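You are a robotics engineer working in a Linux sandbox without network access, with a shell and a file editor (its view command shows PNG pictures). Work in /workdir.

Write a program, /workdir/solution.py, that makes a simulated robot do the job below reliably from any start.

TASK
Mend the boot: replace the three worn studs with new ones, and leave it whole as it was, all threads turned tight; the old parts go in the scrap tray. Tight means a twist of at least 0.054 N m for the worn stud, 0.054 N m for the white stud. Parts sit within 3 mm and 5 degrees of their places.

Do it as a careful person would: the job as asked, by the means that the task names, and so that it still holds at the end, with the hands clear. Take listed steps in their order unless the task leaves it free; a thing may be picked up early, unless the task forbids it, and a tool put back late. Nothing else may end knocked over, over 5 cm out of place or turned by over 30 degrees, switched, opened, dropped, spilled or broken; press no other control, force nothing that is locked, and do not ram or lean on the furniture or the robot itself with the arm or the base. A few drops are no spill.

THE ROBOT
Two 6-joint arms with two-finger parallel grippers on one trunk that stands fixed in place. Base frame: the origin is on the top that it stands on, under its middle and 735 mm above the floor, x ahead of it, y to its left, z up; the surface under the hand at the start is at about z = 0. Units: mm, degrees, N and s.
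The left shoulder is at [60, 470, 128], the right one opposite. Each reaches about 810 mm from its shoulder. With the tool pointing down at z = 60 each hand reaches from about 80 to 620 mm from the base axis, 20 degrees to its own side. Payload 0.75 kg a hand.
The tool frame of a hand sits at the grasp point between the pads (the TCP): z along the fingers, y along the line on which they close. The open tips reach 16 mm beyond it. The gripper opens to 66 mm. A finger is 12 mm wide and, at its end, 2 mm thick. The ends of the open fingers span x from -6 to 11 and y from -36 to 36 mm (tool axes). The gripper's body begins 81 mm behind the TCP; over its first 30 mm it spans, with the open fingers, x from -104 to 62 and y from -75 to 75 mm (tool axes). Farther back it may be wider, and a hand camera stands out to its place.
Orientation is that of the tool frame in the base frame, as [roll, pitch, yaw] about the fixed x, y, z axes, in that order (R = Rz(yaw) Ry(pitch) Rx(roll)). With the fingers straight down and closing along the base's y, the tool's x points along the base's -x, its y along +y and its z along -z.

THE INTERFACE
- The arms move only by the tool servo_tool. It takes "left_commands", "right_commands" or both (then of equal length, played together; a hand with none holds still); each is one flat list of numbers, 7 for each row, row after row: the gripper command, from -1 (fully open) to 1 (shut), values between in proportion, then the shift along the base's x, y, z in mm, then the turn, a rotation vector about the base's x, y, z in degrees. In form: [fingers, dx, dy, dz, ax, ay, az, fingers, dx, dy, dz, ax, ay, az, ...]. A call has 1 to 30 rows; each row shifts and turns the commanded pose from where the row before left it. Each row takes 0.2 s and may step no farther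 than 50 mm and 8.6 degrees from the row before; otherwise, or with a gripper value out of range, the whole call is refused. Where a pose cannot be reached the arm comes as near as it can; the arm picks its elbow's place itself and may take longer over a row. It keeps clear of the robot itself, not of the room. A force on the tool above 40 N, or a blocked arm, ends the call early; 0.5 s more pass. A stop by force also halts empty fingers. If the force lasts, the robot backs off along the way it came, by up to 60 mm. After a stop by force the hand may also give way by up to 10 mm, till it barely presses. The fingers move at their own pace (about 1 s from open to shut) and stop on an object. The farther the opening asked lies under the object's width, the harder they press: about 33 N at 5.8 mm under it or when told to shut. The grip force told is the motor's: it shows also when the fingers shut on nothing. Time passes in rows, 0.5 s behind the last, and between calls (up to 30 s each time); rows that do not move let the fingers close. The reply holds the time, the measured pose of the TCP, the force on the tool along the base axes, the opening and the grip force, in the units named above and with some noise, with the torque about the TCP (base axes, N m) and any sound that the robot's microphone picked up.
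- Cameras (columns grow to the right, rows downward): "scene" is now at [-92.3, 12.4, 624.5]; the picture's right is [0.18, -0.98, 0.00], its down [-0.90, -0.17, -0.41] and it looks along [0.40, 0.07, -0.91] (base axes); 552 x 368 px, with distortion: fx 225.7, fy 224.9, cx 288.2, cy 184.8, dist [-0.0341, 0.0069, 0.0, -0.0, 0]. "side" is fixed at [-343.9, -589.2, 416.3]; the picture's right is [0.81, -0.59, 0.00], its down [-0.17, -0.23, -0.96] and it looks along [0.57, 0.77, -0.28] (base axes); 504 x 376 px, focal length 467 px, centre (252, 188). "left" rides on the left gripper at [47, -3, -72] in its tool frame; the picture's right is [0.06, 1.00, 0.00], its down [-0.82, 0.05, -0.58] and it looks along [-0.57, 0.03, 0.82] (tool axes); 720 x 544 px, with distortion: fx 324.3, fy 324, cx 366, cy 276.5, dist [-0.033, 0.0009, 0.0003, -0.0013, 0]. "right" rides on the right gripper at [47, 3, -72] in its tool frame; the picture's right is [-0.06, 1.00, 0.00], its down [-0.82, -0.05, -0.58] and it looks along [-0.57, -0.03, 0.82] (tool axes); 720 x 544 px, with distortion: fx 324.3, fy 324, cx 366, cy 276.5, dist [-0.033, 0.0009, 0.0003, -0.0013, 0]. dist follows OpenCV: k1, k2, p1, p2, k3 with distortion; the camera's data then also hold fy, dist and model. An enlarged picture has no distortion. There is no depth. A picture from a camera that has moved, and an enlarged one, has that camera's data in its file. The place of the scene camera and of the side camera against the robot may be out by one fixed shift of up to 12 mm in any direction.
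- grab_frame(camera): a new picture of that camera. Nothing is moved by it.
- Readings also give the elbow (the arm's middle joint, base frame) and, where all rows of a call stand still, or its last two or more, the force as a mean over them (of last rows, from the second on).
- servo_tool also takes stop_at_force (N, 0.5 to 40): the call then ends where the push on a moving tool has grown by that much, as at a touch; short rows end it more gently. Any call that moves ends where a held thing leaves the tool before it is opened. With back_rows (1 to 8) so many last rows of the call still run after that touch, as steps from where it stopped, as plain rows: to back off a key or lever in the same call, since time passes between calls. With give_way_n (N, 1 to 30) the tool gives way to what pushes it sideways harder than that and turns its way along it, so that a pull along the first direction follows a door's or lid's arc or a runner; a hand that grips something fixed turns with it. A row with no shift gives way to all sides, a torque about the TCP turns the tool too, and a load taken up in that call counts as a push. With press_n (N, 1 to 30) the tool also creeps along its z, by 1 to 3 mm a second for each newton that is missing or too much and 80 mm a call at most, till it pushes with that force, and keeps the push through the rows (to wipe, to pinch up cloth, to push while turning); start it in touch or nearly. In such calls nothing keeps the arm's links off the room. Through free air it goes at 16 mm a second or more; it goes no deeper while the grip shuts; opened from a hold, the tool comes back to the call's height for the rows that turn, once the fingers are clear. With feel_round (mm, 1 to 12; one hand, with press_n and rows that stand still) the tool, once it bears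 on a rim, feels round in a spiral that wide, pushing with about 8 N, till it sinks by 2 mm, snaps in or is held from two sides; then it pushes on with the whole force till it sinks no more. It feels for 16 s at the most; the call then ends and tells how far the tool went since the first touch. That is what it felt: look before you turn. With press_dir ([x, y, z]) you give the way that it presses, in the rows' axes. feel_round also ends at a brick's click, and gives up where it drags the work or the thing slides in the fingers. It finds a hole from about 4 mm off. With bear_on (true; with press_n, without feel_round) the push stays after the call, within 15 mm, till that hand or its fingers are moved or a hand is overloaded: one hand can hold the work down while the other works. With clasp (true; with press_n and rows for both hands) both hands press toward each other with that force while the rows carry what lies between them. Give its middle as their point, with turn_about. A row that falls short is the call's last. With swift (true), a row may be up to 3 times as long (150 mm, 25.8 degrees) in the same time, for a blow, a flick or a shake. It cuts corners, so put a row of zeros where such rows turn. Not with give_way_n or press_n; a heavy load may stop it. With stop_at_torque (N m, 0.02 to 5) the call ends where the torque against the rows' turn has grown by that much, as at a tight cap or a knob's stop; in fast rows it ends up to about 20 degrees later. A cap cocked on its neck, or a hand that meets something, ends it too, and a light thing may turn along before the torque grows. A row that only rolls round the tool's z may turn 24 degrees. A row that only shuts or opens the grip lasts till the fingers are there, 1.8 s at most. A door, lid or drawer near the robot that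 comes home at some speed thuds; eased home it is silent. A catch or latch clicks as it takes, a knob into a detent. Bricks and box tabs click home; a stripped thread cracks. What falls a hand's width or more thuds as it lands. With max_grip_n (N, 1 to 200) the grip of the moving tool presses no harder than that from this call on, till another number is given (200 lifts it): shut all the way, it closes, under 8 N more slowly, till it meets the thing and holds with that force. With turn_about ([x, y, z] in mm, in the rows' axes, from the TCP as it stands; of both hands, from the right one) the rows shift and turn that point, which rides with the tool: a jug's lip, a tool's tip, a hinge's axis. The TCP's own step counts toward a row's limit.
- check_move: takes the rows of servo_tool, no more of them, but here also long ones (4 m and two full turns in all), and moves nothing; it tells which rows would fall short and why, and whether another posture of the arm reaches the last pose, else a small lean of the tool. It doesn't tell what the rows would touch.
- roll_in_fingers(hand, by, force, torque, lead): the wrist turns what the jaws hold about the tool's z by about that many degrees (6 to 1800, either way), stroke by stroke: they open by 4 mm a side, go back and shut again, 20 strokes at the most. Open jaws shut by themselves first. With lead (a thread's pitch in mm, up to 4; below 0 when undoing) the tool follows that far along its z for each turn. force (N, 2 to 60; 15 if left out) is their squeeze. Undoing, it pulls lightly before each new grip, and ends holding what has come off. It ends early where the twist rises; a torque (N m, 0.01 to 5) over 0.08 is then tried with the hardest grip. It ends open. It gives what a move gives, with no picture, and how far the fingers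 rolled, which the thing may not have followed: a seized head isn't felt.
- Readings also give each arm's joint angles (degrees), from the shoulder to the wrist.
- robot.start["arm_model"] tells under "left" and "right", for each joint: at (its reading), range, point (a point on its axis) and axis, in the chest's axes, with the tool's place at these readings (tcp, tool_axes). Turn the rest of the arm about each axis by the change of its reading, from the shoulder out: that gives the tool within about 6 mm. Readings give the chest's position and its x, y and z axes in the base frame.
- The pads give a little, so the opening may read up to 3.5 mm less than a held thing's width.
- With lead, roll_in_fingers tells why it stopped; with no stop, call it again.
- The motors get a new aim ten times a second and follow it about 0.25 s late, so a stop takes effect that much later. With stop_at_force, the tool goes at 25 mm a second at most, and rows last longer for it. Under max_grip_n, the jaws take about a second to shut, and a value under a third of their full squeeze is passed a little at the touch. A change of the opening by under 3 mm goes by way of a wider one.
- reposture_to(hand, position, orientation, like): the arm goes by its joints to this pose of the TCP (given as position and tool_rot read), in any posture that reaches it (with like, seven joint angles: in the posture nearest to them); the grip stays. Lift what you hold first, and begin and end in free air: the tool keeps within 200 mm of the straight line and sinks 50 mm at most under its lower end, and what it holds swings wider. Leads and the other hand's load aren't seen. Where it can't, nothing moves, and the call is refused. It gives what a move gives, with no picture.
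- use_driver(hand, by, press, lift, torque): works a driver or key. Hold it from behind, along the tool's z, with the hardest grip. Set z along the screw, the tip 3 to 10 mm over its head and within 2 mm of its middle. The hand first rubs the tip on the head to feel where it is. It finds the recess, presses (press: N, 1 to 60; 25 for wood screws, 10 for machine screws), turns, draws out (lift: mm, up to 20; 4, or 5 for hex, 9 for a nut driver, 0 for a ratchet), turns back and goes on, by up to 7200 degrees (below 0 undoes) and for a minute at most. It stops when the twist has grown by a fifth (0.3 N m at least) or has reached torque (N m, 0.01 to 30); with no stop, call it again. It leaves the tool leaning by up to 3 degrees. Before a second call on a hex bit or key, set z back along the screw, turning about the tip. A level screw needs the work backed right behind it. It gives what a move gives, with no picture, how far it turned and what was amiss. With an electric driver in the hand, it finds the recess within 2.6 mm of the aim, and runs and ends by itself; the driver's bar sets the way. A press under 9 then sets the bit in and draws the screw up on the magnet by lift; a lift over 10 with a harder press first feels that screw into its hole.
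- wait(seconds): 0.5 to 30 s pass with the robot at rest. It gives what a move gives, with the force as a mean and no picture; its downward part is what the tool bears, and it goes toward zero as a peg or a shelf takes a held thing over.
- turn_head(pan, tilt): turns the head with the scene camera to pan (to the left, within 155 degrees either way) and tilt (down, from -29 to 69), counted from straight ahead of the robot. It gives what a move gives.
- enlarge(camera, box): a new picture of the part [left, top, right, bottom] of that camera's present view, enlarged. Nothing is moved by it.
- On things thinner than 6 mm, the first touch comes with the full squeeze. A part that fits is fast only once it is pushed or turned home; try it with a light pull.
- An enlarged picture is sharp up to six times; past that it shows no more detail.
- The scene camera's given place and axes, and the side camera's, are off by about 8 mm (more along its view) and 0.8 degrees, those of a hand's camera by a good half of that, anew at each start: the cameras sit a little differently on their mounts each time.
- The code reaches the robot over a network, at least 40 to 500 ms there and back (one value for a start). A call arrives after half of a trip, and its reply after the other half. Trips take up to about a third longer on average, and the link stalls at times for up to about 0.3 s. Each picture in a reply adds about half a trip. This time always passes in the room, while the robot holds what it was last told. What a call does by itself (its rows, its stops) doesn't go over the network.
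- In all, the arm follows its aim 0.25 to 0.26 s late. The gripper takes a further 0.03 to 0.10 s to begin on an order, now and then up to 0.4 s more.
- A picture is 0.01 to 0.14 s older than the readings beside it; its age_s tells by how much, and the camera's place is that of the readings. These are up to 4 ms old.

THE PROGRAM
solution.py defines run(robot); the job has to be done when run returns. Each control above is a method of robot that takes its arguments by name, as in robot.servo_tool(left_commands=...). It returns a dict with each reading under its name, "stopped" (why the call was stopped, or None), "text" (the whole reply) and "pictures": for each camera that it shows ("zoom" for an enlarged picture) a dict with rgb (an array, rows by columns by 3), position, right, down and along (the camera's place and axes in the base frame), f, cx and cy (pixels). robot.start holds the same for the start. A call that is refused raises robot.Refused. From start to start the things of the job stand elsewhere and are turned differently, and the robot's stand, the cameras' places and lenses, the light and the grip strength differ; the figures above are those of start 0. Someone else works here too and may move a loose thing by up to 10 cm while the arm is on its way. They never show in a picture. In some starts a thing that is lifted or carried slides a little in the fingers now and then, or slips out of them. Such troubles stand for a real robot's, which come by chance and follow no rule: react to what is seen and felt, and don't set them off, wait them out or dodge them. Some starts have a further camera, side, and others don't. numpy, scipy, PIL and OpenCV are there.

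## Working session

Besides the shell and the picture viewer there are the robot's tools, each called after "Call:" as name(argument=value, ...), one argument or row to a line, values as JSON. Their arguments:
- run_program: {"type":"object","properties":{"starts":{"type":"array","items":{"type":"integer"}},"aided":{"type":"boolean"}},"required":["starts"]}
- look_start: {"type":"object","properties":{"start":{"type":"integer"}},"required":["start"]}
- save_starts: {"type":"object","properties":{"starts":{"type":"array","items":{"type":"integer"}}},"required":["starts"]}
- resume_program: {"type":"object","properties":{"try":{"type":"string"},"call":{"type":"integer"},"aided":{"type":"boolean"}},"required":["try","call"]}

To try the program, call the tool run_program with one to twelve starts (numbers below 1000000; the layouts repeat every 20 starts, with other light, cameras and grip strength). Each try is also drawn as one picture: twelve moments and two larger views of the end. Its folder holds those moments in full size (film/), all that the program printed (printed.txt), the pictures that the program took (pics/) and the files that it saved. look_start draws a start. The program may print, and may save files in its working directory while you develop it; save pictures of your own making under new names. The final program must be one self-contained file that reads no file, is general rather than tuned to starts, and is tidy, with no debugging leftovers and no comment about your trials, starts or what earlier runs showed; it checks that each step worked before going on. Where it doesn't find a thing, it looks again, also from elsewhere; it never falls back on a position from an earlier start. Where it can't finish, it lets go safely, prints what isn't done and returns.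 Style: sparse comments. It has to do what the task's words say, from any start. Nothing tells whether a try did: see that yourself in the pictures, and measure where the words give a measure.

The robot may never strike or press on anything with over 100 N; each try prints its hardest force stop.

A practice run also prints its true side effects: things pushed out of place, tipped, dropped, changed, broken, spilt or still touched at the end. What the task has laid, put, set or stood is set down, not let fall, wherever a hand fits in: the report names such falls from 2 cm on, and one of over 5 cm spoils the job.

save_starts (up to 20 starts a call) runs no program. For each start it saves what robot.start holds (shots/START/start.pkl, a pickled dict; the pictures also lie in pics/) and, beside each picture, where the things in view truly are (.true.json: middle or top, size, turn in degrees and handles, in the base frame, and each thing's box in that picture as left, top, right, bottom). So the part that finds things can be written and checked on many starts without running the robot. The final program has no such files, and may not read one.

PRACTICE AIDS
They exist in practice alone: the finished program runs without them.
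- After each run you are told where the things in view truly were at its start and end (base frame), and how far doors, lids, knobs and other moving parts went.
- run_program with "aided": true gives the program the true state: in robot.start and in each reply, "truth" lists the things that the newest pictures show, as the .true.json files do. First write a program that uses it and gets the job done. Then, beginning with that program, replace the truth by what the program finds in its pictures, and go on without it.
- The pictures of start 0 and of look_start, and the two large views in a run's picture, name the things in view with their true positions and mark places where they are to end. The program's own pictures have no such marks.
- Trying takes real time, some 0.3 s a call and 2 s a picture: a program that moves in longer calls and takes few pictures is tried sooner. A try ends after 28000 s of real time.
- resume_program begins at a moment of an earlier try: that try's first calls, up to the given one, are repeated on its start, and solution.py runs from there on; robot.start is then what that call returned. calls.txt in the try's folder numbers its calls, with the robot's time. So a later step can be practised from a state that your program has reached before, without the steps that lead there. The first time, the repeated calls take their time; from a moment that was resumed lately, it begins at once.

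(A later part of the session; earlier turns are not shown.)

```bash
cd /workdir/dev; cat p3.py
```

```text
from p2 import *  #D
def tool_axes(yaw, lean=0.0):
    """The tool pointing down, with the wrist leaning towards the camera's side."""
    return turn(UP * yaw) @ DOWN @ turn([0, -lean, 0])


def grasp_pose(seat, yaw, lean):
    axes = tool_axes(yaw, lean)
    height = (OVER_SOLE if seat.holder.threaded else OVER_BLOCK) + 4 * np.sin(np.radians(abs(lean)))
    return seat.place + UP * height - axes @ PINCH, axes


def lean_needed(hand, seat):
    for lean in range(0, 40, 2):
        axes = [tool_axes(hand.bearing(seat.place) + side, lean) for side in (-35, 35)]
        if all(hand.reaches(seat.place + UP * (SHANK + OVER_SOLE) - a @ PINCH, a, 2) for a in axes):
            break
    return lean


class Repair:
    def __init__(self, robot):
        self.robot = robot
        self.hands = [Hand(robot, "left"), Hand(robot, "right")]
        self.boot = Holder("boot", SOLE_HEIGHT, SOLE_SEATS, find_boot)
        self.block = Holder("stud block", BLOCK_HEIGHT, BLOCK_SEATS, find_block)
        self.tray = self.fetcher = self.scrapper = self.relay = self.busy = None
        self.laid, self.scrapped = [], 0

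    # Getting about

    def rest_place(self, hand):
        return np.array([300.0, np.sign(hand.shoulder[1]) * 440, 260])

    def rise(self, hand):
        place, axes = hand.pose()
        if place[2] < SAFE_HEIGHT - 15:
            hand.travel(np.r_[place[:2], SAFE_HEIGHT], axes, pace=25)

    def fly(self, hand, place, axes):
        if self.busy not in (None, hand):
            self.park()
        self.busy = hand
        self.rise(hand)
        hand.recall_lag(place)
        hand.travel(np.r_[place[:2], max(place[2], SAFE_HEIGHT)], axes)
        if place[2] < SAFE_HEIGHT:
            hand.travel(place, axes, pace=20)

    def park(self):
        if self.busy:
            self.fly(self.busy, self.rest_place(self.busy), DOWN)
        self.busy = None

    def clearance(self, place, axes):
        """How far the gripper's body stays from the boot."""
        body = (BODY @ axes.T + place - self.boot.place) @ turn(UP * self.boot.yaw)
        aside = np.hypot(body[:, 0], body[:, 1] - np.clip(body[:, 1], -86, 91)) - 44
        return np.maximum(aside, body[:, 2] - CONES["new"][-1][1]).min()

    def stand_over(self, hand, place, yaw, height):
        """Brings the camera upright over a place, or as near to it as the arm reaches."""
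        axes = tool_axes(hand.bearing(place) + wrap(yaw - hand.bearing(place), 180))
        place = np.r_[place[:2], height] - 15 * axes[:, 0]
        aside = np.r_[0, np.sign(hand.shoulder[1]) * np.sign(norm((place - hand.shoulder)[:2]) - 400) * 10, 0]
        for _ in range(10):
            place = place + aside * (not hand.reaches(place, axes))
        self.fly(hand, place, axes)

    # Finding things

    def prepare(self):
        for hand in self.hands:
            hand.take_aim()
            hand.set_opening(FULL_OPENING)
            for back, pitch, yaw in ((0, -15, 0), (40, -25, 35), (80, -5, -35), (0, -30, 0)):
                self.fly(hand, self.rest_place(hand) - [back, 0, 55], turn([0, pitch, 0]) @ tool_axes(yaw))
                if hand.calibrate() > 0.8:
                    break
            else:
                raise Trouble(f"the {hand.side} camera does not show the fingers")
        self.locate(self.boot, self.block)
        self.fetcher, self.scrapper = sorted(self.hands, key=lambda hand: norm(hand.shoulder - self.block.place))
        self.survey(self.fetcher, self.block)
        self.survey(self.fetcher, self.boot)
        self.survey(self.scrapper, self.boot)
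        worn = self.boot.holding("worn")
        if len(worn) != WORN_STUDS or self.boot.holding(None):
            raise Trouble("the boot does not show its worn studs")
        self.spot_tray(self.scrapper)
        self.relay = min(worn, key=lambda seat: max(norm(hand.shoulder - seat.place) for hand in self.hands))

    def locate(self, *holders):
        """Finds the holders roughly with the head's camera."""
        self.park()
        for pan, tilt in ((0, 62), (20, 52), (-20, 52), (0, 69)):
            self.robot.turn_head(pan=pan, tilt=tilt)
            view = View(Camera(self.robot.grab_frame(camera="scene")["pictures"]["scene"]))
            found = [holder.finder(view) for holder in holders]
            log("locate", np.array(found))  #D
            if all(score > 0.15 for score, *_ in found):
                for holder, (_, x, y, yaw) in zip(holders, found):
                    holder.place, holder.yaw, holder.frames = np.array([x, y, holder.height]), yaw, {}
                return
        raise Trouble(f"the {' or the '.join(holder.name for holder in holders)} is not to be seen")

    def survey(self, hand, holder):
        """Looks at the whole holder from above: where it is and what is in its seats."""
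        for attempt in range(3):
            if attempt:
                self.locate(holder)
            allowed = 15 if holder.frames else 0
            self.stand_over(hand, holder.place, holder.yaw, holder.height + 120 + 20 * attempt)
            view = hand.look(holder, 55, least=0.7 - 0.1 * attempt)
            if view:
                break
        else:
            raise Trouble(f"the {hand.side} camera does not find the {holder.name}")
        for seat in holder.seats:
            kind = seat.kind_shown(view)
            if kind != seat.kind:
                log("   KIND", holder.name, seat.offset, seat.kind, "->", kind)  #D
                seat.kind, seat.tight = kind, seat.kind == "unknown"
                seat.rise = 0.0 if seat.tight or not holder.threaded else THREAD - 0.3
                if kind:
                    seat.measure(view, "yaw", np.arange(-30, 30, 3.0))
        if norm(hand.shift[:2]) > allowed:
            holder.place, hand.shift = holder.place - hand.shift * [1, 1, 0], hand.shift * UP
            holder.frames = {hand.side: (hand.shift, hand.spin)}
        for seat in holder.seats:
            seat.lean[hand] = lean_needed(hand, seat)

    def hover(self, hand, seat, pose):
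        """Comes down in steps over a seat, looking at each. The pose is a function of what has been seen."""
        if hand.side not in seat.holder.frames:
            self.survey(hand, seat.holder)
        hand.shift, hand.spin = seat.holder.frames[hand.side]
        place, axes = pose()
        for height in (40, 65):
            self.fly(hand, place + UP * height, axes)
            hand.take_aim()
            view = hand.look(seat.holder, 16)
            if view:
                break
        else:
            raise Trouble(f"the {seat.holder.name} is not where it was")
        if seat.kind_shown(view) != seat.kind:
            raise Trouble(f"a seat of the {seat.holder.name} does not hold what it should")
        if seat.kind:
            seat.measure(view, "yaw", seat.yaw + np.arange(-30, 30, 2.0))
        place, axes = pose()
        hand.settle(place + UP * 18, axes, 2, 3, 2)
        self.watch(hand, seat.holder)

    def watch(self, hand, holder):
        view = hand.look(holder, least=0.35) or hand.look(holder, 8)
        if not view:
            raise Trouble(f"the {holder.name} is not where it was")
        return view

    def spot_tray(self, hand):
        """Finds the tray from above, and the studs in it."""
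        ways = [(0, 220), (130, 60), (110, 240), (-110, 200), (130, -120), (0, 330), (-120, 0)]
        places = [self.boot.place + [x, y * np.sign(hand.shoulder[1]), 0] for x, y in ways]
        places = [np.r_[np.clip(p[0], 110, 450), p[1:]] for p in places]
        if self.tray:
            places.insert(0, self.tray[0])
        for _ in range(len(places) + 3):
            if not places:
                break
            place = places.pop(0)
            self.stand_over(hand, place, 0, 240)
            view = hand.view()
            score, x, y, yaw = find_tray(view)
            log("tray", score, x, y, yaw, true_tray(hand))  #D
            if score > 0.33 and norm(place[:2] - [x, y]) < 70:
                middle = np.array([x, y, 0.0])
                studs = scrap_in(view, middle, yaw)
                if self.tray and norm(middle - self.tray[0]) > 20:
                    self.laid = studs
                self.tray, self.scrapped = (middle, yaw), len(studs)
                log("   scrap count", len(studs), studs, self.laid)  #D
                return
            if score > 0.2 and norm(place[:2] - [x, y]) > 20:
                places.insert(0, np.array([x, y, 0.0]))
        raise Trouble("the scrap tray is not to be seen")

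    # Working on a stud. Way is 1 to undo and -1 to do up; roll is the tool's yaw from its bearing.

    def roll(self, hand, seat):
        return wrap(hand.yaw() - hand.bearing(seat.place))

    def room(self, hand, seat, way):
        """By how much the hand can still turn this way."""
        return (30 if seat.lean[hand] else 150) - way * self.roll(hand, seat)

    def close_on(self, hand, seat, pose):
        for _ in range(4):
            hand.settle(*pose(), 1.5, 1.8)
            seat.measure(self.watch(hand, seat.holder), "yaw", seat.yaw + np.arange(-8, 9, 2.0))
            hand.settle(*pose(), 0.8, 1.2)
            hand.set_opening(0, max_grip_n=GRIP_FORCE)
            log("closed", hand.read("grip_width"), hand.read("grip_force"), hand.gap_to(*pose()), seat.yaw, seat.rise, near(hand.state, seat.place))  #D
            if hand.has_flats() and norm(hand.gap_to(*pose())[:2]) < 2.5:
                place, axes = hand.pose()
                hand.load = Load(seat.kind, axes.T @ (seat.place + UP * seat.rise - place), axes.T @ UP)
                return
            hand.set_opening(OPEN)
            seat.measure(self.watch(hand, seat.holder), "yaw", seat.yaw + np.arange(-30, 30, 2.0))
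        raise Trouble("the fingers do not get hold of a stud")

    def stroke(self, hand, seat, angle, **options):
        """Turns the hand about the seat's axis, and the stud with it if it is gripped."""
        (place, axes), before, roll = hand.pose(), hand.joints(), self.roll(hand, seat)
        if axes[2, 2] < -np.cos(np.radians(3)) and not seat.lean[hand] and (not hand.load or hand.load.centred()):
            aims = hand.rolled(angle * np.sign(hand.axes[5] @ -hand.home_pose[1][:, 2]))
        else:
            spins = [turn(UP * a) for a in np.linspace(0, angle, int(abs(angle) / 6) + 2)]
            path = np.array([hand.joints_for(seat.place + spin @ (place - seat.place), spin @ axes) for spin in spins])
            press = np.eye(6)[1] * max(0, hand.aim[1] - before[1] - hand.lag[1, 1])
            aims = list(path[1:] + np.where(np.diff(path, axis=0) > 0, hand.lag[1], hand.lag[0]) + press)
        stopped = hand.follow(aims + aims[-1:] * (len(aims) == 1), **options)
        if hand.holds():
            seat.yaw = wrap(hand.yaw() + hand.load.yaw - seat.holder.yaw, 60)
            seat.rise = float(np.clip(seat.rise + (self.roll(hand, seat) - roll) / 360 * PITCH, 0, SHANK))
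        log("stroke", round(self.roll(hand, seat) - roll), seat.rise, hand.read("grip_width"), round(hand.twist(), 2), hand.pose()[0] + hand.pose()[1] @ PINCH - seat.place, hand.state["time"], near(hand.state, seat.place))  #D
        return stopped

    def regrip(self, hand, seat, way):
        """Grips the stud with the wrist wound back, so that it has room to turn this way."""
        lean = seat.lean[hand]
        start = hand.bearing(seat.place) - way * (25 if lean else 130)

        def pose():
            return grasp_pose(seat, start + wrap(seat.holder.yaw + seat.yaw - start, 60), lean)

        start += wrap(seat.holder.yaw + seat.yaw - start, 60)
        if hand.grip == 1:
            hand.let_go()
        place, axes = hand.pose()
        if norm(place - seat.place) > 40 or abs(np.degrees(np.arccos(min(1, -axes[2, 2]))) - lean) > 5:
            hand.set_opening(OPEN)
            self.hover(hand, seat, pose)
        else:
            self.stroke(hand, seat, start - hand.bearing(seat.place) - self.roll(hand, seat))
        self.close_on(hand, seat, pose)

    def take_up(self, hand, seat):
        seat.kind = None
        place, axes = hand.pose()
        hand.travel(place + UP * 15, axes, pace=6)
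        self.check_load(hand)

    def check_load(self, hand):
        if not hand.holds():
            raise Trouble("a stud has slipped from the fingers")

    def loosen(self, hand, seat):
        """Undoes all but the end of the thread."""
        for _ in range(10):
            self.regrip(hand, seat, 1)
            seat.tight = False
            self.stroke(hand, seat, min(self.room(hand, seat, 1), (THREAD - 0.35 - seat.rise) / PITCH * 360))
            if seat.rise > THREAD - 0.6:
                return hand.let_go()
        raise Trouble("a stud does not turn")

    def unscrew(self, hand, seat):
        for _ in range(40 if seat.lean[hand] else 12):
            self.regrip(hand, seat, 1)
            seat.tight = False
            self.stroke(hand, seat, self.room(hand, seat, 1))
            if seat.rise > THREAD - 0.3 and hand.has_flats() and hand.lifts_freely():
                return self.take_up(hand, seat)
        raise Trouble("a stud does not come out")

    def fetch(self, hand, lean):
        """Takes a new stud from the block, with the gripper's body clear of the boot."""
        self.rise(hand)
        hand.set_opening(OPEN)
        self.survey(hand, self.block)
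        options = []
        for seat in self.block.holding("new"):
            bearing = hand.bearing(seat.place)
            for sixth in range(6):
                roll = wrap(self.block.yaw + seat.yaw + 60 * sixth - bearing)
                for extra in range(0, 30, 5):
                    pose = grasp_pose(seat, bearing + roll, lean + extra)
                    room = self.clearance(*pose)
                    if abs(roll) < 160 and room > 9 and hand.reaches(*pose):
                        options.append((extra + abs(roll) / 100 - min(room, 30) / 10, seat, bearing + roll, lean + extra))
        if not options:
            raise Trouble("no new stud can be had from the block")
        _, seat, yaw, lean = min(options, key=lambda option: option[0])

        def pose():
            return grasp_pose(seat, yaw + wrap(self.block.yaw + seat.yaw - yaw, 60), lean)

        log("fetch", seat.offset, yaw, lean, self.clearance(*pose()))  #D
        self.hover(hand, seat, pose)
        self.close_on(hand, seat, pose)
        hand.push(PULL)
        self.take_up(hand, seat)

    def start_thread(self, hand, seat):
        """Sets the held stud on the seat and turns it in until it holds against a pull."""
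        start, angle = (60, 150) if hand.load.centred() and not seat.lean[hand] else (35, 70)

        def pose(height=SHANK, aside=np.zeros(3)):
            tool = turn(UP * (hand.bearing(seat.place) + start)) @ hand.load.axes.T
            return seat.place + aside + UP * height - tool @ hand.load.place, tool

        self.hover(hand, seat, pose)
        for aside in (np.zeros(3), np.zeros(3), *ring(1.0, 0, 4), *ring(1.8, 0, 6, 30)):
            hand.settle(*pose(SHANK + 6, aside), 1.2, 2)
            hand.look(self.boot, least=0.35)
            self.check_load(hand)
            hand.settle(*pose(SHANK + 3.5, aside), 0.5, 1.5)
            hand.push(hand.gap_to(*pose(SHANK - PRESS))[2])
            gap = hand.gap_to(*pose(SHANK, aside))
            if gap[2] < -1:
                hand.push(gap[2] - PRESS)
            log("pressed", hand.gap_to(*pose(SHANK, aside)), near(hand.state, seat.place))  #D
            seat.rise = THREAD
            self.stroke(hand, seat, -angle)
            self.check_load(hand)
            if not hand.lifts_freely():
                seat.kind, seat.tight = hand.load.kind, False
                return hand.let_go()
            hand.travel(*pose(SHANK + 12), pace=6)
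        raise Trouble("a stud does not find its thread")

    def tighten(self, hand, seat):
        """Runs the stud down in long strokes, then feels it home in small steps."""
        idle = []
        for _ in range(45 if seat.lean[hand] else 15):
            self.regrip(hand, seat, -1)
            wedged = hand.read("grip_width") + WEDGED
            room, free = self.room(hand, seat, -1), seat.rise / PITCH * 360 - 45
            if free > 5 and not self.stroke(hand, seat, -min(room, free), stop_at_torque=STOP_TORQUE):
                idle.append(hand.twist())
                if free > room:
                    continue
            if hand.read("grip_width") > wedged:
                seat.rise = 0.0
            elif self.snug(hand, seat, np.median(idle + [0.01]), wedged):
                seat.tight, seat.rise = True, 0.0
                return hand.let_go(relax=False)
        raise Trouble("a stud does not get tight")

    def snug(self, hand, seat, idle, wedged):
        """Turns on until the stud stands: it then wedges the jaws apart, at a twist safely over what is asked."""
        most = 0.0
        for _ in range(int(self.room(hand, seat, -1) + 15) // 3):
            if not hand.has_flats() or self.stroke(hand, seat, -3):
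                break
            most = max(most, hand.twist() - idle)
            if hand.read("grip_width") > wedged:
                return most > FINAL_TORQUE
        return False

    def lay_pose(self, hand, spots):
        """How to lay the held stud down: on a free one of these spots, with the gripper's body clear of things."""
        options = []
        for spot in spots + UP * SHANK:
            free = min([28] + [norm(stud - spot[:2]) for stud in self.laid]) + min(norm((spot - spots.mean(0))[:2]), 20) / 10
            for roll in range(-90, 91, 15):
                axes = tool_axes(hand.bearing(spot) + roll)
                axes = turn(hand.overreach(*hand.as_read(spot + UP * TIP, axes))) @ axes
                pose = spot - axes @ hand.load.place, axes
                ahead = (BODY @ axes.T + pose[0])[:, 0].max() - self.boot.place[0] - 150
                options.append((abs(roll) / 60 - free + max(0, 30 - self.clearance(*pose)) + max(0, ahead) / 10, pose))
        return min(options, key=lambda option: option[0])[1]

    def set_down(self, hand, place, axes):
        """Lowers the held stud in light pushes until it is down or bears on something, and lets go."""
        hand.travel(place + UP * 32, axes, pace=12)
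        hand.take_aim()
        with suppress(Trouble):
            hand.settle(place + UP * 20, axes, 3, 3, 4)
            for _ in range(6):
                step = min(6, -hand.gap_to(place, axes)[2])
                if step < 2 or hand.push(-step) > -step / 2:
                    break
        log("   set down", hand.gap_to(place, axes), hand.read("wrist_force"), near(hand.state, place, 70))  #D
        self.laid.append((hand.pose()[0] + hand.pose()[1] @ hand.load.place)[:2])
        hand.let_go(OPEN - 4)

    def scrap(self, hand):
        for _ in range(3):
            middle, yaw = self.tray
            spots = np.array([(across, along, TRAY_FLOOR) for across in (-10, 0, 10) for along in range(-20, 21, 10)])
            place, axes = self.lay_pose(hand, middle + spots @ turn(UP * yaw).T)
            log("scrap", place, self.clearance(place, axes), turn_of(axes @ DOWN))  #D
            self.fly(hand, place + UP * 80, axes)
            self.check_load(hand)
            view = hand.view()
            score, x, y, _ = find_tray(view)
            log("   near tray", score, x, y, self.tray[0], true_tray(hand))  #D
            keep_tray(view)  #D
            off = [x, y, 0] - middle
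            if score > 0.02 and norm(off) < 20:
                place += off / 2
                break
            self.spot_tray(hand)
        self.set_down(hand, place, axes)
        self.spot_tray(hand)

    # The job

    def suits(self, hand, seat):
        """Whether this hand had better work on the seat itself than by way of the seat that both hands reach."""
        return seat.lean[hand] <= max(self.relay.lean.values()) + 10

    def best_hand(self, seat):
        return min(self.hands, key=lambda hand: (seat.lean[hand], hand is not self.busy))

    def take_out(self, hand, seat):
        if seat.rise < THREAD - 0.8 and seat.lean[hand] and not seat.lean[self.best_hand(seat)]:
            self.loosen(self.best_hand(seat), seat)
        self.unscrew(hand, seat)

    def advance(self):
        """Does the next step that the state of things calls for. Returns False when none is left."""
        worn, empty = (sorted(self.boot.holding(kind), key=lambda seat: seat is not self.relay) for kind in ("worn", None))
        loose = [seat for seat in self.boot.holding("new") if not seat.tight]
        carrier = next((hand for hand in self.hands if hand.load), None)
        log("\n== step", carrier and (carrier.side, carrier.load.kind), [(s.kind, s.tight) for s in self.boot.seats])  #D
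        if carrier is self.scrapper and carrier.load.kind == "worn":
            self.scrap(carrier)
        elif carrier:
            if not empty:
                raise Trouble("no seat is free for the held stud")
            direct = carrier.load.kind == "new" and (carrier is not self.fetcher or self.suits(carrier, empty[-1]))
            self.start_thread(carrier, empty[-1] if direct else empty[0])
        elif worn:
            self.take_out(self.scrapper if self.suits(self.scrapper, worn[0]) else self.fetcher, worn[0])
        elif self.relay in loose and empty:
            self.take_out(self.scrapper, self.relay)
        elif loose:
            self.tighten(self.best_hand(loose[0]), loose[0])
        elif empty and self.block.holding("new"):
            self.fetch(self.fetcher, (empty[-1] if self.suits(self.fetcher, empty[-1]) else self.relay).lean[self.fetcher])
        else:
            return False
        return True

    def withdraw(self):
        """Lifts the busy hand clear. It keeps a stud only if that comes away freely."""
        hand = self.busy
        if hand:
            hand.take_aim()
            if hand.grip == 1 and not (hand.load and hand.holds() and hand.lifts_freely() and hand.holds()):
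                hand.let_go()
            self.rise(hand)

    def missing(self, kind):
        """How many studs of this kind are in none of the places where they may be."""
        known = len(self.boot.holding(kind)) + sum(hand.load.kind == kind for hand in self.hands if hand.load)
        if kind == "worn":
            return WORN_STUDS - known - self.scrapped
        return len(SOLE_SEATS) - known - len(self.block.holding(kind))

    def take_stock(self):
        self.survey(self.busy or self.scrapper, self.boot)
        if self.missing("worn"):
            self.spot_tray(self.scrapper)
        if self.missing("new"):
            self.survey(self.fetcher, self.block)

    def undone(self):
        if not self.relay:
            return ["the work was not begun"]
        counts = {"worn studs not in the tray": WORN_STUDS - self.scrapped,
                  "seats without a tight new stud": sum(seat.kind != "new" or not seat.tight for seat in self.boot.seats)}
        return [f"{count} {what}" for what, count in counts.items() if count > 0]

    def work(self):
        if self.relay:
            self.take_stock()
        else:
            self.prepare()
        while self.advance():
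            checkpoint(self)  #D
            pass
        self.take_stock()
        if self.undone():
            raise Trouble("the job is not whole")

    def leave(self):
        """Lays down what is still held and brings the hands clear."""
        for hand in self.hands:
            if hand.load and hand is self.scrapper:
                self.scrap(hand)
            elif hand.load:
                spots = self.block.place * [1, 1, 0] + UP * BOARD_HEIGHT + [(-45, 0, 0), (45, 0, 0)]
                place, axes = self.lay_pose(hand, spots)
                self.fly(hand, place + UP * 80, axes)
                self.set_down(hand, place, axes)
        self.park()


def attempt(repair, action):
    """Carries the action out and returns whether that worked; if not, the hand is drawn back."""
    for step in (action, repair.withdraw, repair.withdraw):
        try:
            step()
            return step is action
        except (Trouble, repair.robot.Refused) as trouble:
            print("Trouble:", trouble)
            trace(repair)  #D
    return False


def run(robot):
    repair, states = Repair(robot), []
    while not attempt(repair, repair.work):
        states.append([(seat.kind, seat.tight) for seat in repair.boot.seats])
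        if states.count(states[-1]) == 6 or len(states) == 25:
            break
    if not attempt(repair, repair.leave):
        attempt(repair, repair.leave)
    undone = repair.undone()
    print("Not done: " + "; ".join(undone) if undone else "Done: three new studs are tight, the worn ones lie in the tray.")
```

Call:
run_program(
  starts=[140,153,133,160,272,191,216,135,267,131,413,19],
  aided=true,
)

```text
start 140: the program ran to its end; ended at 912 s after 561 calls; force stops 0; side effects: none; picture: runs/045_start140/film.png
truly, at the start (base frame, mm): white stud middle [147.0, -161.0, 31.0], turned -90.0 degrees; white stud middle [186.0, -48.0, 140.0], turned -90.0 degrees; white stud middle [128.0, 10.0, 140.0], turned -90.0 degrees; white stud middle [147.0, -208.0, 31.0], turned -90.0 degrees; white stud middle [147.0, -255.0, 31.0], turned -90.0 degrees; white stud middle [178.0, 140.0, 140.0], turned -90.0 degrees; worn stud middle [134.0, -48.0, 137.0], turned -90.0 degrees; worn stud middle [186.0, 10.0, 137.0], turned -90.0 degrees; worn stud middle [135.0, 140.0, 137.0], turned -90.0 degrees; scrap tray top [157.0, 287.0, 12.0], turned -87.0 degrees; stud leaflet middle [419.0, -56.0, 133.0], turned -99.0 degrees; boot stand middle [157.0, 42.0, 71.0], turned -90.0 degrees; stud block middle [147.0, -208.0, 16.0], turned -90.0 degrees; scrap tray middle [157.0, 287.0, 19.0], turned -87.0 degrees; red work board middle [157.0, 42.0, 4.0], turned -90.0 degrees
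truly, at the end (base frame, mm): white stud middle [185.0, 9.0, 140.0], turned -106.0 degrees; white stud middle [185.0, -49.0, 140.0], turned -90.0 degrees; white stud middle [127.0, 9.0, 140.0], turned -90.0 degrees; white stud middle [133.0, -49.0, 140.0], turned 79.0 degrees; white stud middle [135.0, 139.0, 140.0], turned 156.0 degrees; white stud middle [178.0, 139.0, 140.0], turned -90.0 degrees; worn stud middle [168.0, 274.0, 21.0], turned 165.0 degrees; worn stud middle [168.0, 303.0, 20.0], turned 99.0 degrees; worn stud middle [147.0, 285.0, 20.0], turned 117.0 degrees; scrap tray top [157.0, 287.0, 12.0], turned -87.0 degrees; scrap tray middle [157.0, 287.0, 19.0], turned -87.0 degrees; stud block middle [147.0, -207.0, 16.0], turned -90.0 degrees; stud leaflet middle [419.0, -56.0, 133.0], turned -99.0 degrees
Done: three new studs are tight, the worn ones lie in the tray.

start 153: the program ran to its end; ended at 1043 s after 549 calls; force stops 0; side effects: none; picture: runs/045_start153/film.png
truly, at the start (base frame, mm): white stud middle [147.0, -161.0, 31.0], turned -90.0 degrees; white stud middle [186.0, -48.0, 140.0], turned -90.0 degrees; white stud middle [128.0, 10.0, 140.0], turned -90.0 degrees; white stud middle [147.0, -208.0, 31.0], turned -90.0 degrees; white stud middle [147.0, -255.0, 31.0], turned -90.0 degrees; white stud middle [178.0, 140.0, 140.0], turned -90.0 degrees; worn stud middle [134.0, -48.0, 137.0], turned -90.0 degrees; worn stud middle [186.0, 10.0, 137.0], turned -90.0 degrees; worn stud middle [135.0, 140.0, 137.0], turned -90.0 degrees; scrap tray top [157.0, 287.0, 12.0], turned -87.0 degrees; boot stand middle [157.0, 42.0, 71.0], turned -90.0 degrees; red work board middle [157.0, 42.0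, 4.0], turned -90.0 degrees; stud block middle [147.0, -208.0, 16.0], turned -90.0 degrees; stud leaflet middle [489.0, 11.0, 133.0], turned -91.0 degrees; scrap tray middle [157.0, 287.0, 19.0], turned -87.0 degrees
truly, at the end (base frame, mm): white stud middle [185.0, 10.0, 140.0], turned -114.0 degrees; white stud middle [185.0, -48.0, 140.0], turned -90.0 degrees; white stud middle [127.0, 10.0, 140.0], turned -90.0 degrees; white stud middle [133.0, -48.0, 140.0], turned -169.0 degrees; white stud middle [135.0, 140.0, 140.0], turned 162.0 degrees; white stud middle [178.0, 140.0, 140.0], turned -90.0 degrees; worn stud middle [171.0, 278.0, 21.0], turned 101.0 degrees; worn stud middle [146.0, 302.0, 20.0], turned 103.0 degrees; worn stud middle [169.0, 312.0, 20.0], turned 113.0 degrees; scrap tray top [157.0, 286.0, 12.0], turned -87.0 degrees; scrap tray middle [157.0, 286.0, 19.0], turned -87.0 degrees; stud block middle [147.0, -208.0, 16.0], turned -90.0 degrees
Done: three new studs are tight, the worn ones lie in the tray.

start 133: the program ran to its end; ended at 996 s after 550 calls; force stops 0; side effects: none; picture: runs/045_start133/film.png
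truly, at the start (base frame, mm): white stud middle [147.0, -161.0, 31.0], turned -90.0 degrees; white stud middle [186.0, -48.0, 140.0], turned -90.0 degrees; white stud middle [128.0, 10.0, 140.0], turned -90.0 degrees; white stud middle [147.0, -208.0, 31.0], turned -90.0 degrees; white stud middle [147.0, -255.0, 31.0], turned -90.0 degrees; white stud middle [178.0, 140.0, 140.0], turned -90.0 degrees; worn stud middle [134.0, -48.0, 137.0], turned -90.0 degrees; worn stud middle [186.0, 10.0, 137.0], turned -90.0 degrees; worn stud middle [135.0, 140.0, 137.0], turned -90.0 degrees; scrap tray top [157.0, 287.0, 12.0], turned -87.0 degrees; boot stand middle [157.0, 42.0, 71.0], turned -90.0 degrees; stud leaflet middle [489.0, 11.0, 133.0], turned -91.0 degrees; red work board middle [157.0, 42.0, 4.0], turned -90.0 degrees; stud block middle [147.0, -208.0, 16.0], turned -90.0 degrees; scrap tray middle [157.0, 287.0, 19.0], turned -87.0 degrees
truly, at the end (base frame, mm): white stud middle [185.0, 10.0, 140.0], turned -113.0 degrees; white stud middle [185.0, -48.0, 140.0], turned -90.0 degrees; white stud middle [127.0, 11.0, 140.0], turned -90.0 degrees; white stud middle [133.0, -47.0, 140.0], turned 72.0 degrees; white stud middle [135.0, 141.0, 140.0], turned 163.0 degrees; white stud middle [178.0, 140.0, 140.0], turned -90.0 degrees; worn stud middle [146.0, 263.0, 20.0], turned 110.0 degrees; worn stud middle [151.0, 302.0, 20.0], turned 103.0 degrees; worn stud middle [170.0, 288.0, 21.0], turned 104.0 degrees; scrap tray top [157.0, 287.0, 12.0], turned -87.0 degrees; scrap tray middle [157.0, 287.0, 19.0], turned -87.0 degrees; stud block middle [147.0, -208.0, 16.0], turned -90.0 degrees
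Done: three new studs are tight, the worn ones lie in the tray.

start 160: the program ran to its end; ended at 978 s after 570 calls; force stops 0; side effects: none; picture: runs/045_start160/film.png
truly, at the start (base frame, mm): white stud middle [147.0, -161.0, 31.0], turned -90.0 degrees; white stud middle [186.0, -48.0, 140.0], turned -90.0 degrees; white stud middle [128.0, 10.0, 140.0], turned -90.0 degrees; white stud middle [147.0, -208.0, 31.0], turned -90.0 degrees; white stud middle [147.0, -255.0, 31.0], turned -90.0 degrees; white stud middle [178.0, 140.0, 140.0], turned -90.0 degrees; worn stud middle [134.0, -48.0, 137.0], turned -90.0 degrees; worn stud middle [186.0, 10.0, 137.0], turned -90.0 degrees; worn stud middle [135.0, 140.0, 137.0], turned -90.0 degrees; scrap tray top [157.0, 287.0, 12.0], turned -87.0 degrees; boot stand middle [157.0, 42.0, 71.0], turned -90.0 degrees; stud leaflet middle [419.0, -55.0, 133.0], turned -99.0 degrees; stud block middle [147.0, -208.0, 16.0], turned -90.0 degrees; red work board middle [157.0, 42.0, 4.0], turned -90.0 degrees; scrap tray middle [157.0, 287.0, 19.0], turned -87.0 degrees
truly, at the end (base frame, mm): white stud middle [185.0, 10.0, 140.0], turned -123.0 degrees; white stud middle [185.0, -48.0, 140.0], turned -90.0 degrees; white stud middle [127.0, 10.0, 140.0], turned -90.0 degrees; white stud middle [133.0, -48.0, 140.0], turned 78.0 degrees; white stud middle [135.0, 140.0, 140.0], turned 155.0 degrees; white stud middle [178.0, 140.0, 140.0], turned -90.0 degrees; worn stud middle [152.0, 279.0, 20.0], turned -177.0 degrees; worn stud middle [169.0, 302.0, 20.0], turned 99.0 degrees; worn stud middle [150.0, 302.0, 20.0], turned 108.0 degrees; scrap tray top [157.0, 287.0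, 12.0], turned -87.0 degrees; scrap tray middle [157.0, 287.0, 19.0], turned -87.0 degrees; stud block middle [147.0, -208.0, 16.0], turned -90.0 degrees; stud leaflet middle [419.0, -55.0, 133.0], turned -99.0 degrees
Done: three new studs are tight, the worn ones lie in the tray.

start 272: the program ran to its end; ended at 920 s after 572 calls; force stops 0; side effects: none; picture: runs/045_start272/film.png
truly, at the start (base frame, mm): white stud middle [147.0, -161.0, 31.0], turned -90.0 degrees; white stud middle [186.0, -48.0, 140.0], turned -90.0 degrees; white stud middle [128.0, 10.0, 140.0], turned -90.0 degrees; white stud middle [147.0, -208.0, 31.0], turned -90.0 degrees; white stud middle [147.0, -255.0, 31.0], turned -90.0 degrees; white stud middle [178.0, 140.0, 140.0], turned -90.0 degrees; worn stud middle [134.0, -48.0, 137.0], turned -90.0 degrees; worn stud middle [186.0, 10.0, 137.0], turned -90.0 degrees; worn stud middle [135.0, 140.0, 137.0], turned -90.0 degrees; scrap tray top [157.0, 287.0, 12.0], turned -87.0 degrees; stud leaflet middle [428.0, 42.0, 133.0], turned -103.0 degrees; boot stand middle [157.0, 42.0, 71.0], turned -90.0 degrees; stud block middle [147.0, -208.0, 16.0], turned -90.0 degrees; scrap tray middle [157.0, 287.0, 19.0], turned -87.0 degrees; red work board middle [157.0, 42.0, 4.0], turned -90.0 degrees
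truly, at the end (base frame, mm): white stud middle [185.0, 9.0, 140.0], turned -111.0 degrees; white stud middle [185.0, -49.0, 140.0], turned -90.0 degrees; white stud middle [127.0, 9.0, 140.0], turned -90.0 degrees; white stud middle [133.0, -49.0, 140.0], turned 74.0 degrees; white stud middle [135.0, 139.0, 140.0], turned 155.0 degrees; white stud middle [178.0, 139.0, 140.0], turned -90.0 degrees; worn stud middle [166.0, 275.0, 21.0], turned 163.0 degrees; worn stud middle [164.0, 300.0, 20.0], turned 96.0 degrees; worn stud middle [146.0, 278.0, 20.0], turned 109.0 degrees; scrap tray top [157.0, 287.0, 12.0], turned -87.0 degrees; scrap tray middle [157.0, 287.0, 19.0], turned -87.0 degrees; stud block middle [147.0, -208.0, 16.0], turned -90.0 degrees; stud leaflet middle [428.0, 42.0, 133.0], turned -103.0 degrees
Done: three new studs are tight, the worn ones lie in the tray.

start 191: the program ran to its end; ended at 994 s after 589 calls; force stops 0; side effects: none; picture: runs/045_start191/film.png
truly, at the start (base frame, mm): white stud middle [147.0, -211.0, 31.0], turned -90.0 degrees; white stud middle [186.0, -98.0, 140.0], turned -90.0 degrees; white stud middle [128.0, -40.0, 140.0], turned -90.0 degrees; white stud middle [147.0, -258.0, 31.0], turned -90.0 degrees; white stud middle [147.0, -305.0, 31.0], turned -90.0 degrees; white stud middle [178.0, 90.0, 140.0], turned -90.0 degrees; worn stud middle [134.0, -98.0, 137.0], turned -90.0 degrees; worn stud middle [186.0, -40.0, 137.0], turned -90.0 degrees; worn stud middle [135.0, 90.0, 137.0], turned -90.0 degrees; scrap tray top [157.0, 237.0, 12.0], turned -87.0 degrees; stud leaflet middle [483.0, -68.0, 133.0], turned -93.0 degrees; stud block middle [147.0, -258.0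, 16.0], turned -90.0 degrees; boot stand middle [157.0, -8.0, 71.0], turned -90.0 degrees; red work board middle [157.0, -8.0, 4.0], turned -90.0 degrees; scrap tray middle [157.0, 237.0, 19.0], turned -87.0 degrees
truly, at the end (base frame, mm): white stud middle [185.0, -41.0, 140.0], turned -127.0 degrees; white stud middle [185.0, -99.0, 140.0], turned -90.0 degrees; white stud middle [127.0, -41.0, 140.0], turned -90.0 degrees; white stud middle [133.0, -99.0, 140.0], turned -178.0 degrees; white stud middle [135.0, 89.0, 140.0], turned 100.0 degrees; white stud middle [178.0, 89.0, 140.0], turned -90.0 degrees; worn stud middle [165.0, 222.0, 21.0], turned 164.0 degrees; worn stud middle [162.0, 267.0, 20.0], turned 85.0 degrees; worn stud middle [147.0, 242.0, 21.0], turned 116.0 degrees; scrap tray top [157.0, 237.0, 12.0], turned -87.0 degrees; stud block middle [147.0, -258.0, 16.0], turned -90.0 degrees; scrap tray middle [157.0, 237.0, 19.0], turned -87.0 degrees; stud leaflet middle [483.0, -68.0, 133.0], turned -93.0 degrees
Done: three new studs are tight, the worn ones lie in the tray.

start 216: the program ran to its end; ended at 1141 s after 631 calls; force stops 0; side effects: none; picture: runs/045_start216/film.png
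truly, at the start (base frame, mm): white stud middle [297.0, -211.0, 31.0], turned -90.0 degrees; white stud middle [336.0, -98.0, 140.0], turned -90.0 degrees; white stud middle [278.0, -40.0, 140.0], turned -90.0 degrees; white stud middle [297.0, -258.0, 31.0], turned -90.0 degrees; white stud middle [297.0, -305.0, 31.0], turned -90.0 degrees; white stud middle [328.0, 90.0, 140.0], turned -90.0 degrees; worn stud middle [284.0, -98.0, 137.0], turned -90.0 degrees; worn stud middle [336.0, -40.0, 137.0], turned -90.0 degrees; worn stud middle [285.0, 90.0, 137.0], turned -90.0 degrees; scrap tray top [307.0, 237.0, 12.0], turned -87.0 degrees; boot stand middle [307.0, -8.0, 71.0], turned -90.0 degrees; stud block middle [297.0, -258.0, 16.0], turned -90.0 degrees; red work board middle [307.0, -8.0, 4.0], turned -90.0 degrees; scrap tray middle [307.0, 237.0, 19.0], turned -87.0 degrees; stud leaflet middle [572.0, 80.0, 133.0], turned -91.0 degrees
truly, at the end (base frame, mm): white stud middle [334.0, -40.0, 140.0], turned -123.0 degrees; white stud middle [334.0, -98.0, 140.0], turned -91.0 degrees; white stud middle [276.0, -40.0, 140.0], turned -91.0 degrees; white stud middle [285.0, 90.0, 140.0], turned 102.0 degrees; white stud middle [282.0, -98.0, 140.0], turned 118.0 degrees; white stud middle [328.0, 90.0, 140.0], turned -91.0 degrees; worn stud middle [318.0, 222.0, 20.0], turned 177.0 degrees; worn stud middle [296.0, 259.0, 20.0], turned -33.0 degrees; worn stud middle [320.0, 254.0, 21.0], turned 110.0 degrees; scrap tray top [307.0, 237.0, 12.0], turned -87.0 degrees; stud block middle [298.0, -258.0, 16.0], turned -90.0 degrees; scrap tray middle [307.0, 237.0, 19.0], turned -87.0 degrees
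Done: three new studs are tight, the worn ones lie in the tray.

start 135: the program ran to its end; ended at 944 s after 592 calls; force stops 0; side effects: none; picture: runs/045_start135/film.png
truly, at the start (base frame, mm): white stud middle [197.0, -161.0, 31.0], turned -90.0 degrees; white stud middle [236.0, -48.0, 140.0], turned -90.0 degrees; white stud middle [178.0, 10.0, 140.0], turned -90.0 degrees; white stud middle [197.0, -208.0, 31.0], turned -90.0 degrees; white stud middle [197.0, -255.0, 31.0], turned -90.0 degrees; white stud middle [228.0, 140.0, 140.0], turned -90.0 degrees; worn stud middle [184.0, -48.0, 137.0], turned -90.0 degrees; worn stud middle [236.0, 10.0, 137.0], turned -90.0 degrees; worn stud middle [185.0, 140.0, 137.0], turned -90.0 degrees; scrap tray top [223.0, 236.0, 12.0], turned 178.0 degrees; boot stand middle [207.0, 42.0, 71.0], turned -90.0 degrees; red work board middle [207.0, 42.0, 4.0], turned -90.0 degrees; stud block middle [197.0, -208.0, 16.0], turned -90.0 degrees; scrap tray middle [223.0, 236.0, 19.0], turned 178.0 degrees; stud leaflet middle [493.0, 32.0, 133.0], turned -83.0 degrees
truly, at the end (base frame, mm): white stud middle [235.0, 10.0, 140.0], turned -116.0 degrees; white stud middle [235.0, -48.0, 140.0], turned -90.0 degrees; white stud middle [177.0, 11.0, 140.0], turned -90.0 degrees; white stud middle [183.0, -47.0, 140.0], turned 68.0 degrees; white stud middle [185.0, 141.0, 140.0], turned 147.0 degrees; white stud middle [228.0, 140.0, 140.0], turned -90.0 degrees; worn stud middle [207.0, 251.0, 21.0], turned 18.0 degrees; worn stud middle [236.0, 243.0, 20.0], turned -172.0 degrees; worn stud middle [259.0, 252.0, 20.0], turned -21.0 degrees; scrap tray top [223.0, 236.0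, 12.0], turned 178.0 degrees; scrap tray middle [223.0, 236.0, 19.0], turned 178.0 degrees; stud block middle [197.0, -208.0, 16.0], turned -90.0 degrees; boot stand middle [207.0, 42.0, 71.0], turned -90.0 degrees
Done: three new studs are tight, the worn ones lie in the tray.

start 267: the program ran to its end; ended at 1159 s after 620 calls; force stops 0; side effects: none; picture: runs/045_start267/film.png
truly, at the start (base frame, mm): white stud middle [247.0, -161.0, 31.0], turned -90.0 degrees; white stud middle [286.0, -48.0, 140.0], turned -90.0 degrees; white stud middle [228.0, 10.0, 140.0], turned -90.0 degrees; white stud middle [247.0, -208.0, 31.0], turned -90.0 degrees; white stud middle [247.0, -255.0, 31.0], turned -90.0 degrees; white stud middle [278.0, 140.0, 140.0], turned -90.0 degrees; worn stud middle [234.0, -48.0, 137.0], turned -90.0 degrees; worn stud middle [286.0, 10.0, 137.0], turned -90.0 degrees; worn stud middle [235.0, 140.0, 137.0], turned -90.0 degrees; scrap tray top [384.0, 110.0, 9.0], turned -76.0 degrees; boot stand middle [257.0, 42.0, 71.0], turned -90.0 degrees; stud block middle [247.0, -208.0, 16.0], turned -90.0 degrees; red work board middle [257.0, 42.0, 4.0], turned -90.0 degrees; scrap tray middle [385.0, 110.0, 16.0], turned -76.0 degrees; stud leaflet middle [567.0, 112.0, 133.0], turned -93.0 degrees
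truly, at the end (base frame, mm): white stud middle [286.0, 10.0, 140.0], turned -135.0 degrees; white stud middle [285.0, -48.0, 140.0], turned -90.0 degrees; white stud middle [228.0, 10.0, 140.0], turned -90.0 degrees; white stud middle [233.0, -48.0, 140.0], turned -178.0 degrees; white stud middle [235.0, 140.0, 140.0], turned 169.0 degrees; white stud middle [278.0, 140.0, 140.0], turned -90.0 degrees; worn stud middle [403.0, 96.0, 15.0], turned -178.0 degrees; worn stud middle [403.0, 138.0, 15.0], turned 113.0 degrees; worn stud middle [400.0, 114.0, 15.0], turned 117.0 degrees; scrap tray top [384.0, 110.0, 9.0], turned -76.0 degrees; stud block middle [247.0, -208.0, 16.0], turned -90.0 degrees; scrap tray middle [385.0, 110.0, 16.0], turned -76.0 degrees; boot stand middle [257.0, 42.0, 71.0], turned -90.0 degrees
Done: three new studs are tight, the worn ones lie in the tray.

start 131: the program ran to its end; ended at 942 s after 587 calls; force stops 0; side effects: none; picture: runs/045_start131/film.png
truly, at the start (base frame, mm): white stud middle [147.0, -211.0, 31.0], turned -90.0 degrees; white stud middle [186.0, -98.0, 140.0], turned -90.0 degrees; white stud middle [128.0, -40.0, 140.0], turned -90.0 degrees; white stud middle [147.0, -258.0, 31.0], turned -90.0 degrees; white stud middle [147.0, -305.0, 31.0], turned -90.0 degrees; white stud middle [178.0, 90.0, 140.0], turned -90.0 degrees; worn stud middle [134.0, -98.0, 137.0], turned -90.0 degrees; worn stud middle [186.0, -40.0, 137.0], turned -90.0 degrees; worn stud middle [135.0, 90.0, 137.0], turned -90.0 degrees; scrap tray top [157.0, 237.0, 12.0], turned -87.0 degrees; stud block middle [147.0, -258.0, 16.0], turned -90.0 degrees; stud leaflet middle [483.0, -68.0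, 133.0], turned -93.0 degrees; scrap tray middle [157.0, 237.0, 19.0], turned -87.0 degrees
truly, at the end (base frame, mm): white stud middle [185.0, -40.0, 140.0], turned -110.0 degrees; white stud middle [185.0, -98.0, 140.0], turned -90.0 degrees; white stud middle [127.0, -40.0, 140.0], turned -90.0 degrees; white stud middle [133.0, -98.0, 140.0], turned -165.0 degrees; white stud middle [135.0, 90.0, 140.0], turned 71.0 degrees; white stud middle [178.0, 90.0, 140.0], turned -90.0 degrees; worn stud middle [170.0, 228.0, 21.0], turned 165.0 degrees; worn stud middle [137.0, 253.0, 20.0], turned 88.0 degrees; worn stud middle [169.0, 256.0, 21.0], turned 93.0 degrees; scrap tray top [157.0, 237.0, 12.0], turned -87.0 degrees; stud block middle [147.0, -258.0, 16.0], turned -90.0 degrees; scrap tray middle [157.0, 237.0, 19.0], turned -87.0 degrees
Done: three new studs are tight, the worn ones lie in the tray.

start 413: the program ran to its end; ended at 1065 s after 578 calls; force stops 0; side effects: none; picture: runs/045_start413/film.png
truly, at the start (base frame, mm): white stud middle [147.0, -161.0, 31.0], turned -90.0 degrees; white stud middle [186.0, -48.0, 140.0], turned -90.0 degrees; white stud middle [128.0, 10.0, 140.0], turned -90.0 degrees; white stud middle [147.0, -208.0, 31.0], turned -90.0 degrees; white stud middle [147.0, -255.0, 31.0], turned -90.0 degrees; white stud middle [178.0, 140.0, 140.0], turned -90.0 degrees; worn stud middle [134.0, -48.0, 137.0], turned -90.0 degrees; worn stud middle [186.0, 10.0, 137.0], turned -90.0 degrees; worn stud middle [135.0, 140.0, 137.0], turned -90.0 degrees; scrap tray top [157.0, 287.0, 12.0], turned -87.0 degrees; boot stand middle [157.0, 42.0, 71.0], turned -90.0 degrees; stud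 leaflet middle [489.0, 11.0, 133.0], turned -91.0 degrees; stud block middle [147.0, -208.0, 16.0], turned -90.0 degrees; red work board middle [157.0, 42.0, 4.0], turned -90.0 degrees; scrap tray middle [157.0, 287.0, 19.0], turned -87.0 degrees
truly, at the end (base frame, mm): white stud middle [185.0, 10.0, 140.0], turned -113.0 degrees; white stud middle [185.0, -48.0, 140.0], turned -90.0 degrees; white stud middle [127.0, 10.0, 140.0], turned -90.0 degrees; white stud middle [133.0, -48.0, 140.0], turned 57.0 degrees; white stud middle [135.0, 140.0, 140.0], turned 162.0 degrees; white stud middle [178.0, 140.0, 140.0], turned -90.0 degrees; worn stud middle [162.0, 269.0, 21.0], turned 112.0 degrees; worn stud middle [150.0, 300.0, 20.0], turned 106.0 degrees; worn stud middle [169.0, 315.0, 21.0], turned 110.0 degrees; scrap tray top [157.0, 286.0, 12.0], turned -87.0 degrees; scrap tray middle [157.0, 286.0, 19.0], turned -87.0 degrees; stud block middle [147.0, -207.0, 16.0], turned -90.0 degrees
Done: three new studs are tight, the worn ones lie in the tray.

start 19: the program ran to its end; ended at 970 s after 586 calls; force stops 0; side effects: none; picture: runs/045_start19/film.png
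truly, at the start (base frame, mm): white stud middle [197.0, -161.0, 31.0], turned -90.0 degrees; white stud middle [236.0, -48.0, 140.0], turned -90.0 degrees; white stud middle [178.0, 10.0, 140.0], turned -90.0 degrees; white stud middle [197.0, -208.0, 31.0], turned -90.0 degrees; white stud middle [197.0, -255.0, 31.0], turned -90.0 degrees; white stud middle [228.0, 140.0, 140.0], turned -90.0 degrees; worn stud middle [184.0, -48.0, 137.0], turned -90.0 degrees; worn stud middle [236.0, 10.0, 137.0], turned -90.0 degrees; worn stud middle [185.0, 140.0, 137.0], turned -90.0 degrees; scrap tray top [207.0, 287.0, 12.0], turned -87.0 degrees; boot stand middle [207.0, 42.0, 71.0], turned -90.0 degrees; stud block middle [197.0, -208.0, 16.0], turned -90.0 degrees; stud leaflet middle [481.0, -6.0, 133.0], turned -101.0 degrees; scrap tray middle [207.0, 287.0, 19.0], turned -87.0 degrees; red work board middle [207.0, 42.0, 4.0], turned -90.0 degrees
truly, at the end (base frame, mm): white stud middle [235.0, 10.0, 140.0], turned -115.0 degrees; white stud middle [235.0, -48.0, 140.0], turned -90.0 degrees; white stud middle [177.0, 10.0, 140.0], turned -90.0 degrees; white stud middle [183.0, -48.0, 140.0], turned 112.0 degrees; white stud middle [185.0, 140.0, 140.0], turned 164.0 degrees; white stud middle [228.0, 140.0, 140.0], turned -90.0 degrees; worn stud middle [219.0, 272.0, 21.0], turned 102.0 degrees; worn stud middle [192.0, 314.0, 21.0], turned 105.0 degrees; worn stud middle [195.0, 286.0, 21.0], turned 116.0 degrees; scrap tray top [207.0, 287.0, 12.0], turned -87.0 degrees; scrap tray middle [207.0, 287.0, 19.0], turned -87.0 degrees; stud block middle [197.0, -207.0, 16.0], turned -90.0 degrees; boot stand middle [206.0, 42.0, 71.0], turned -90.0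 degrees
Done: three new studs are tight, the worn ones lie in the tray.
```

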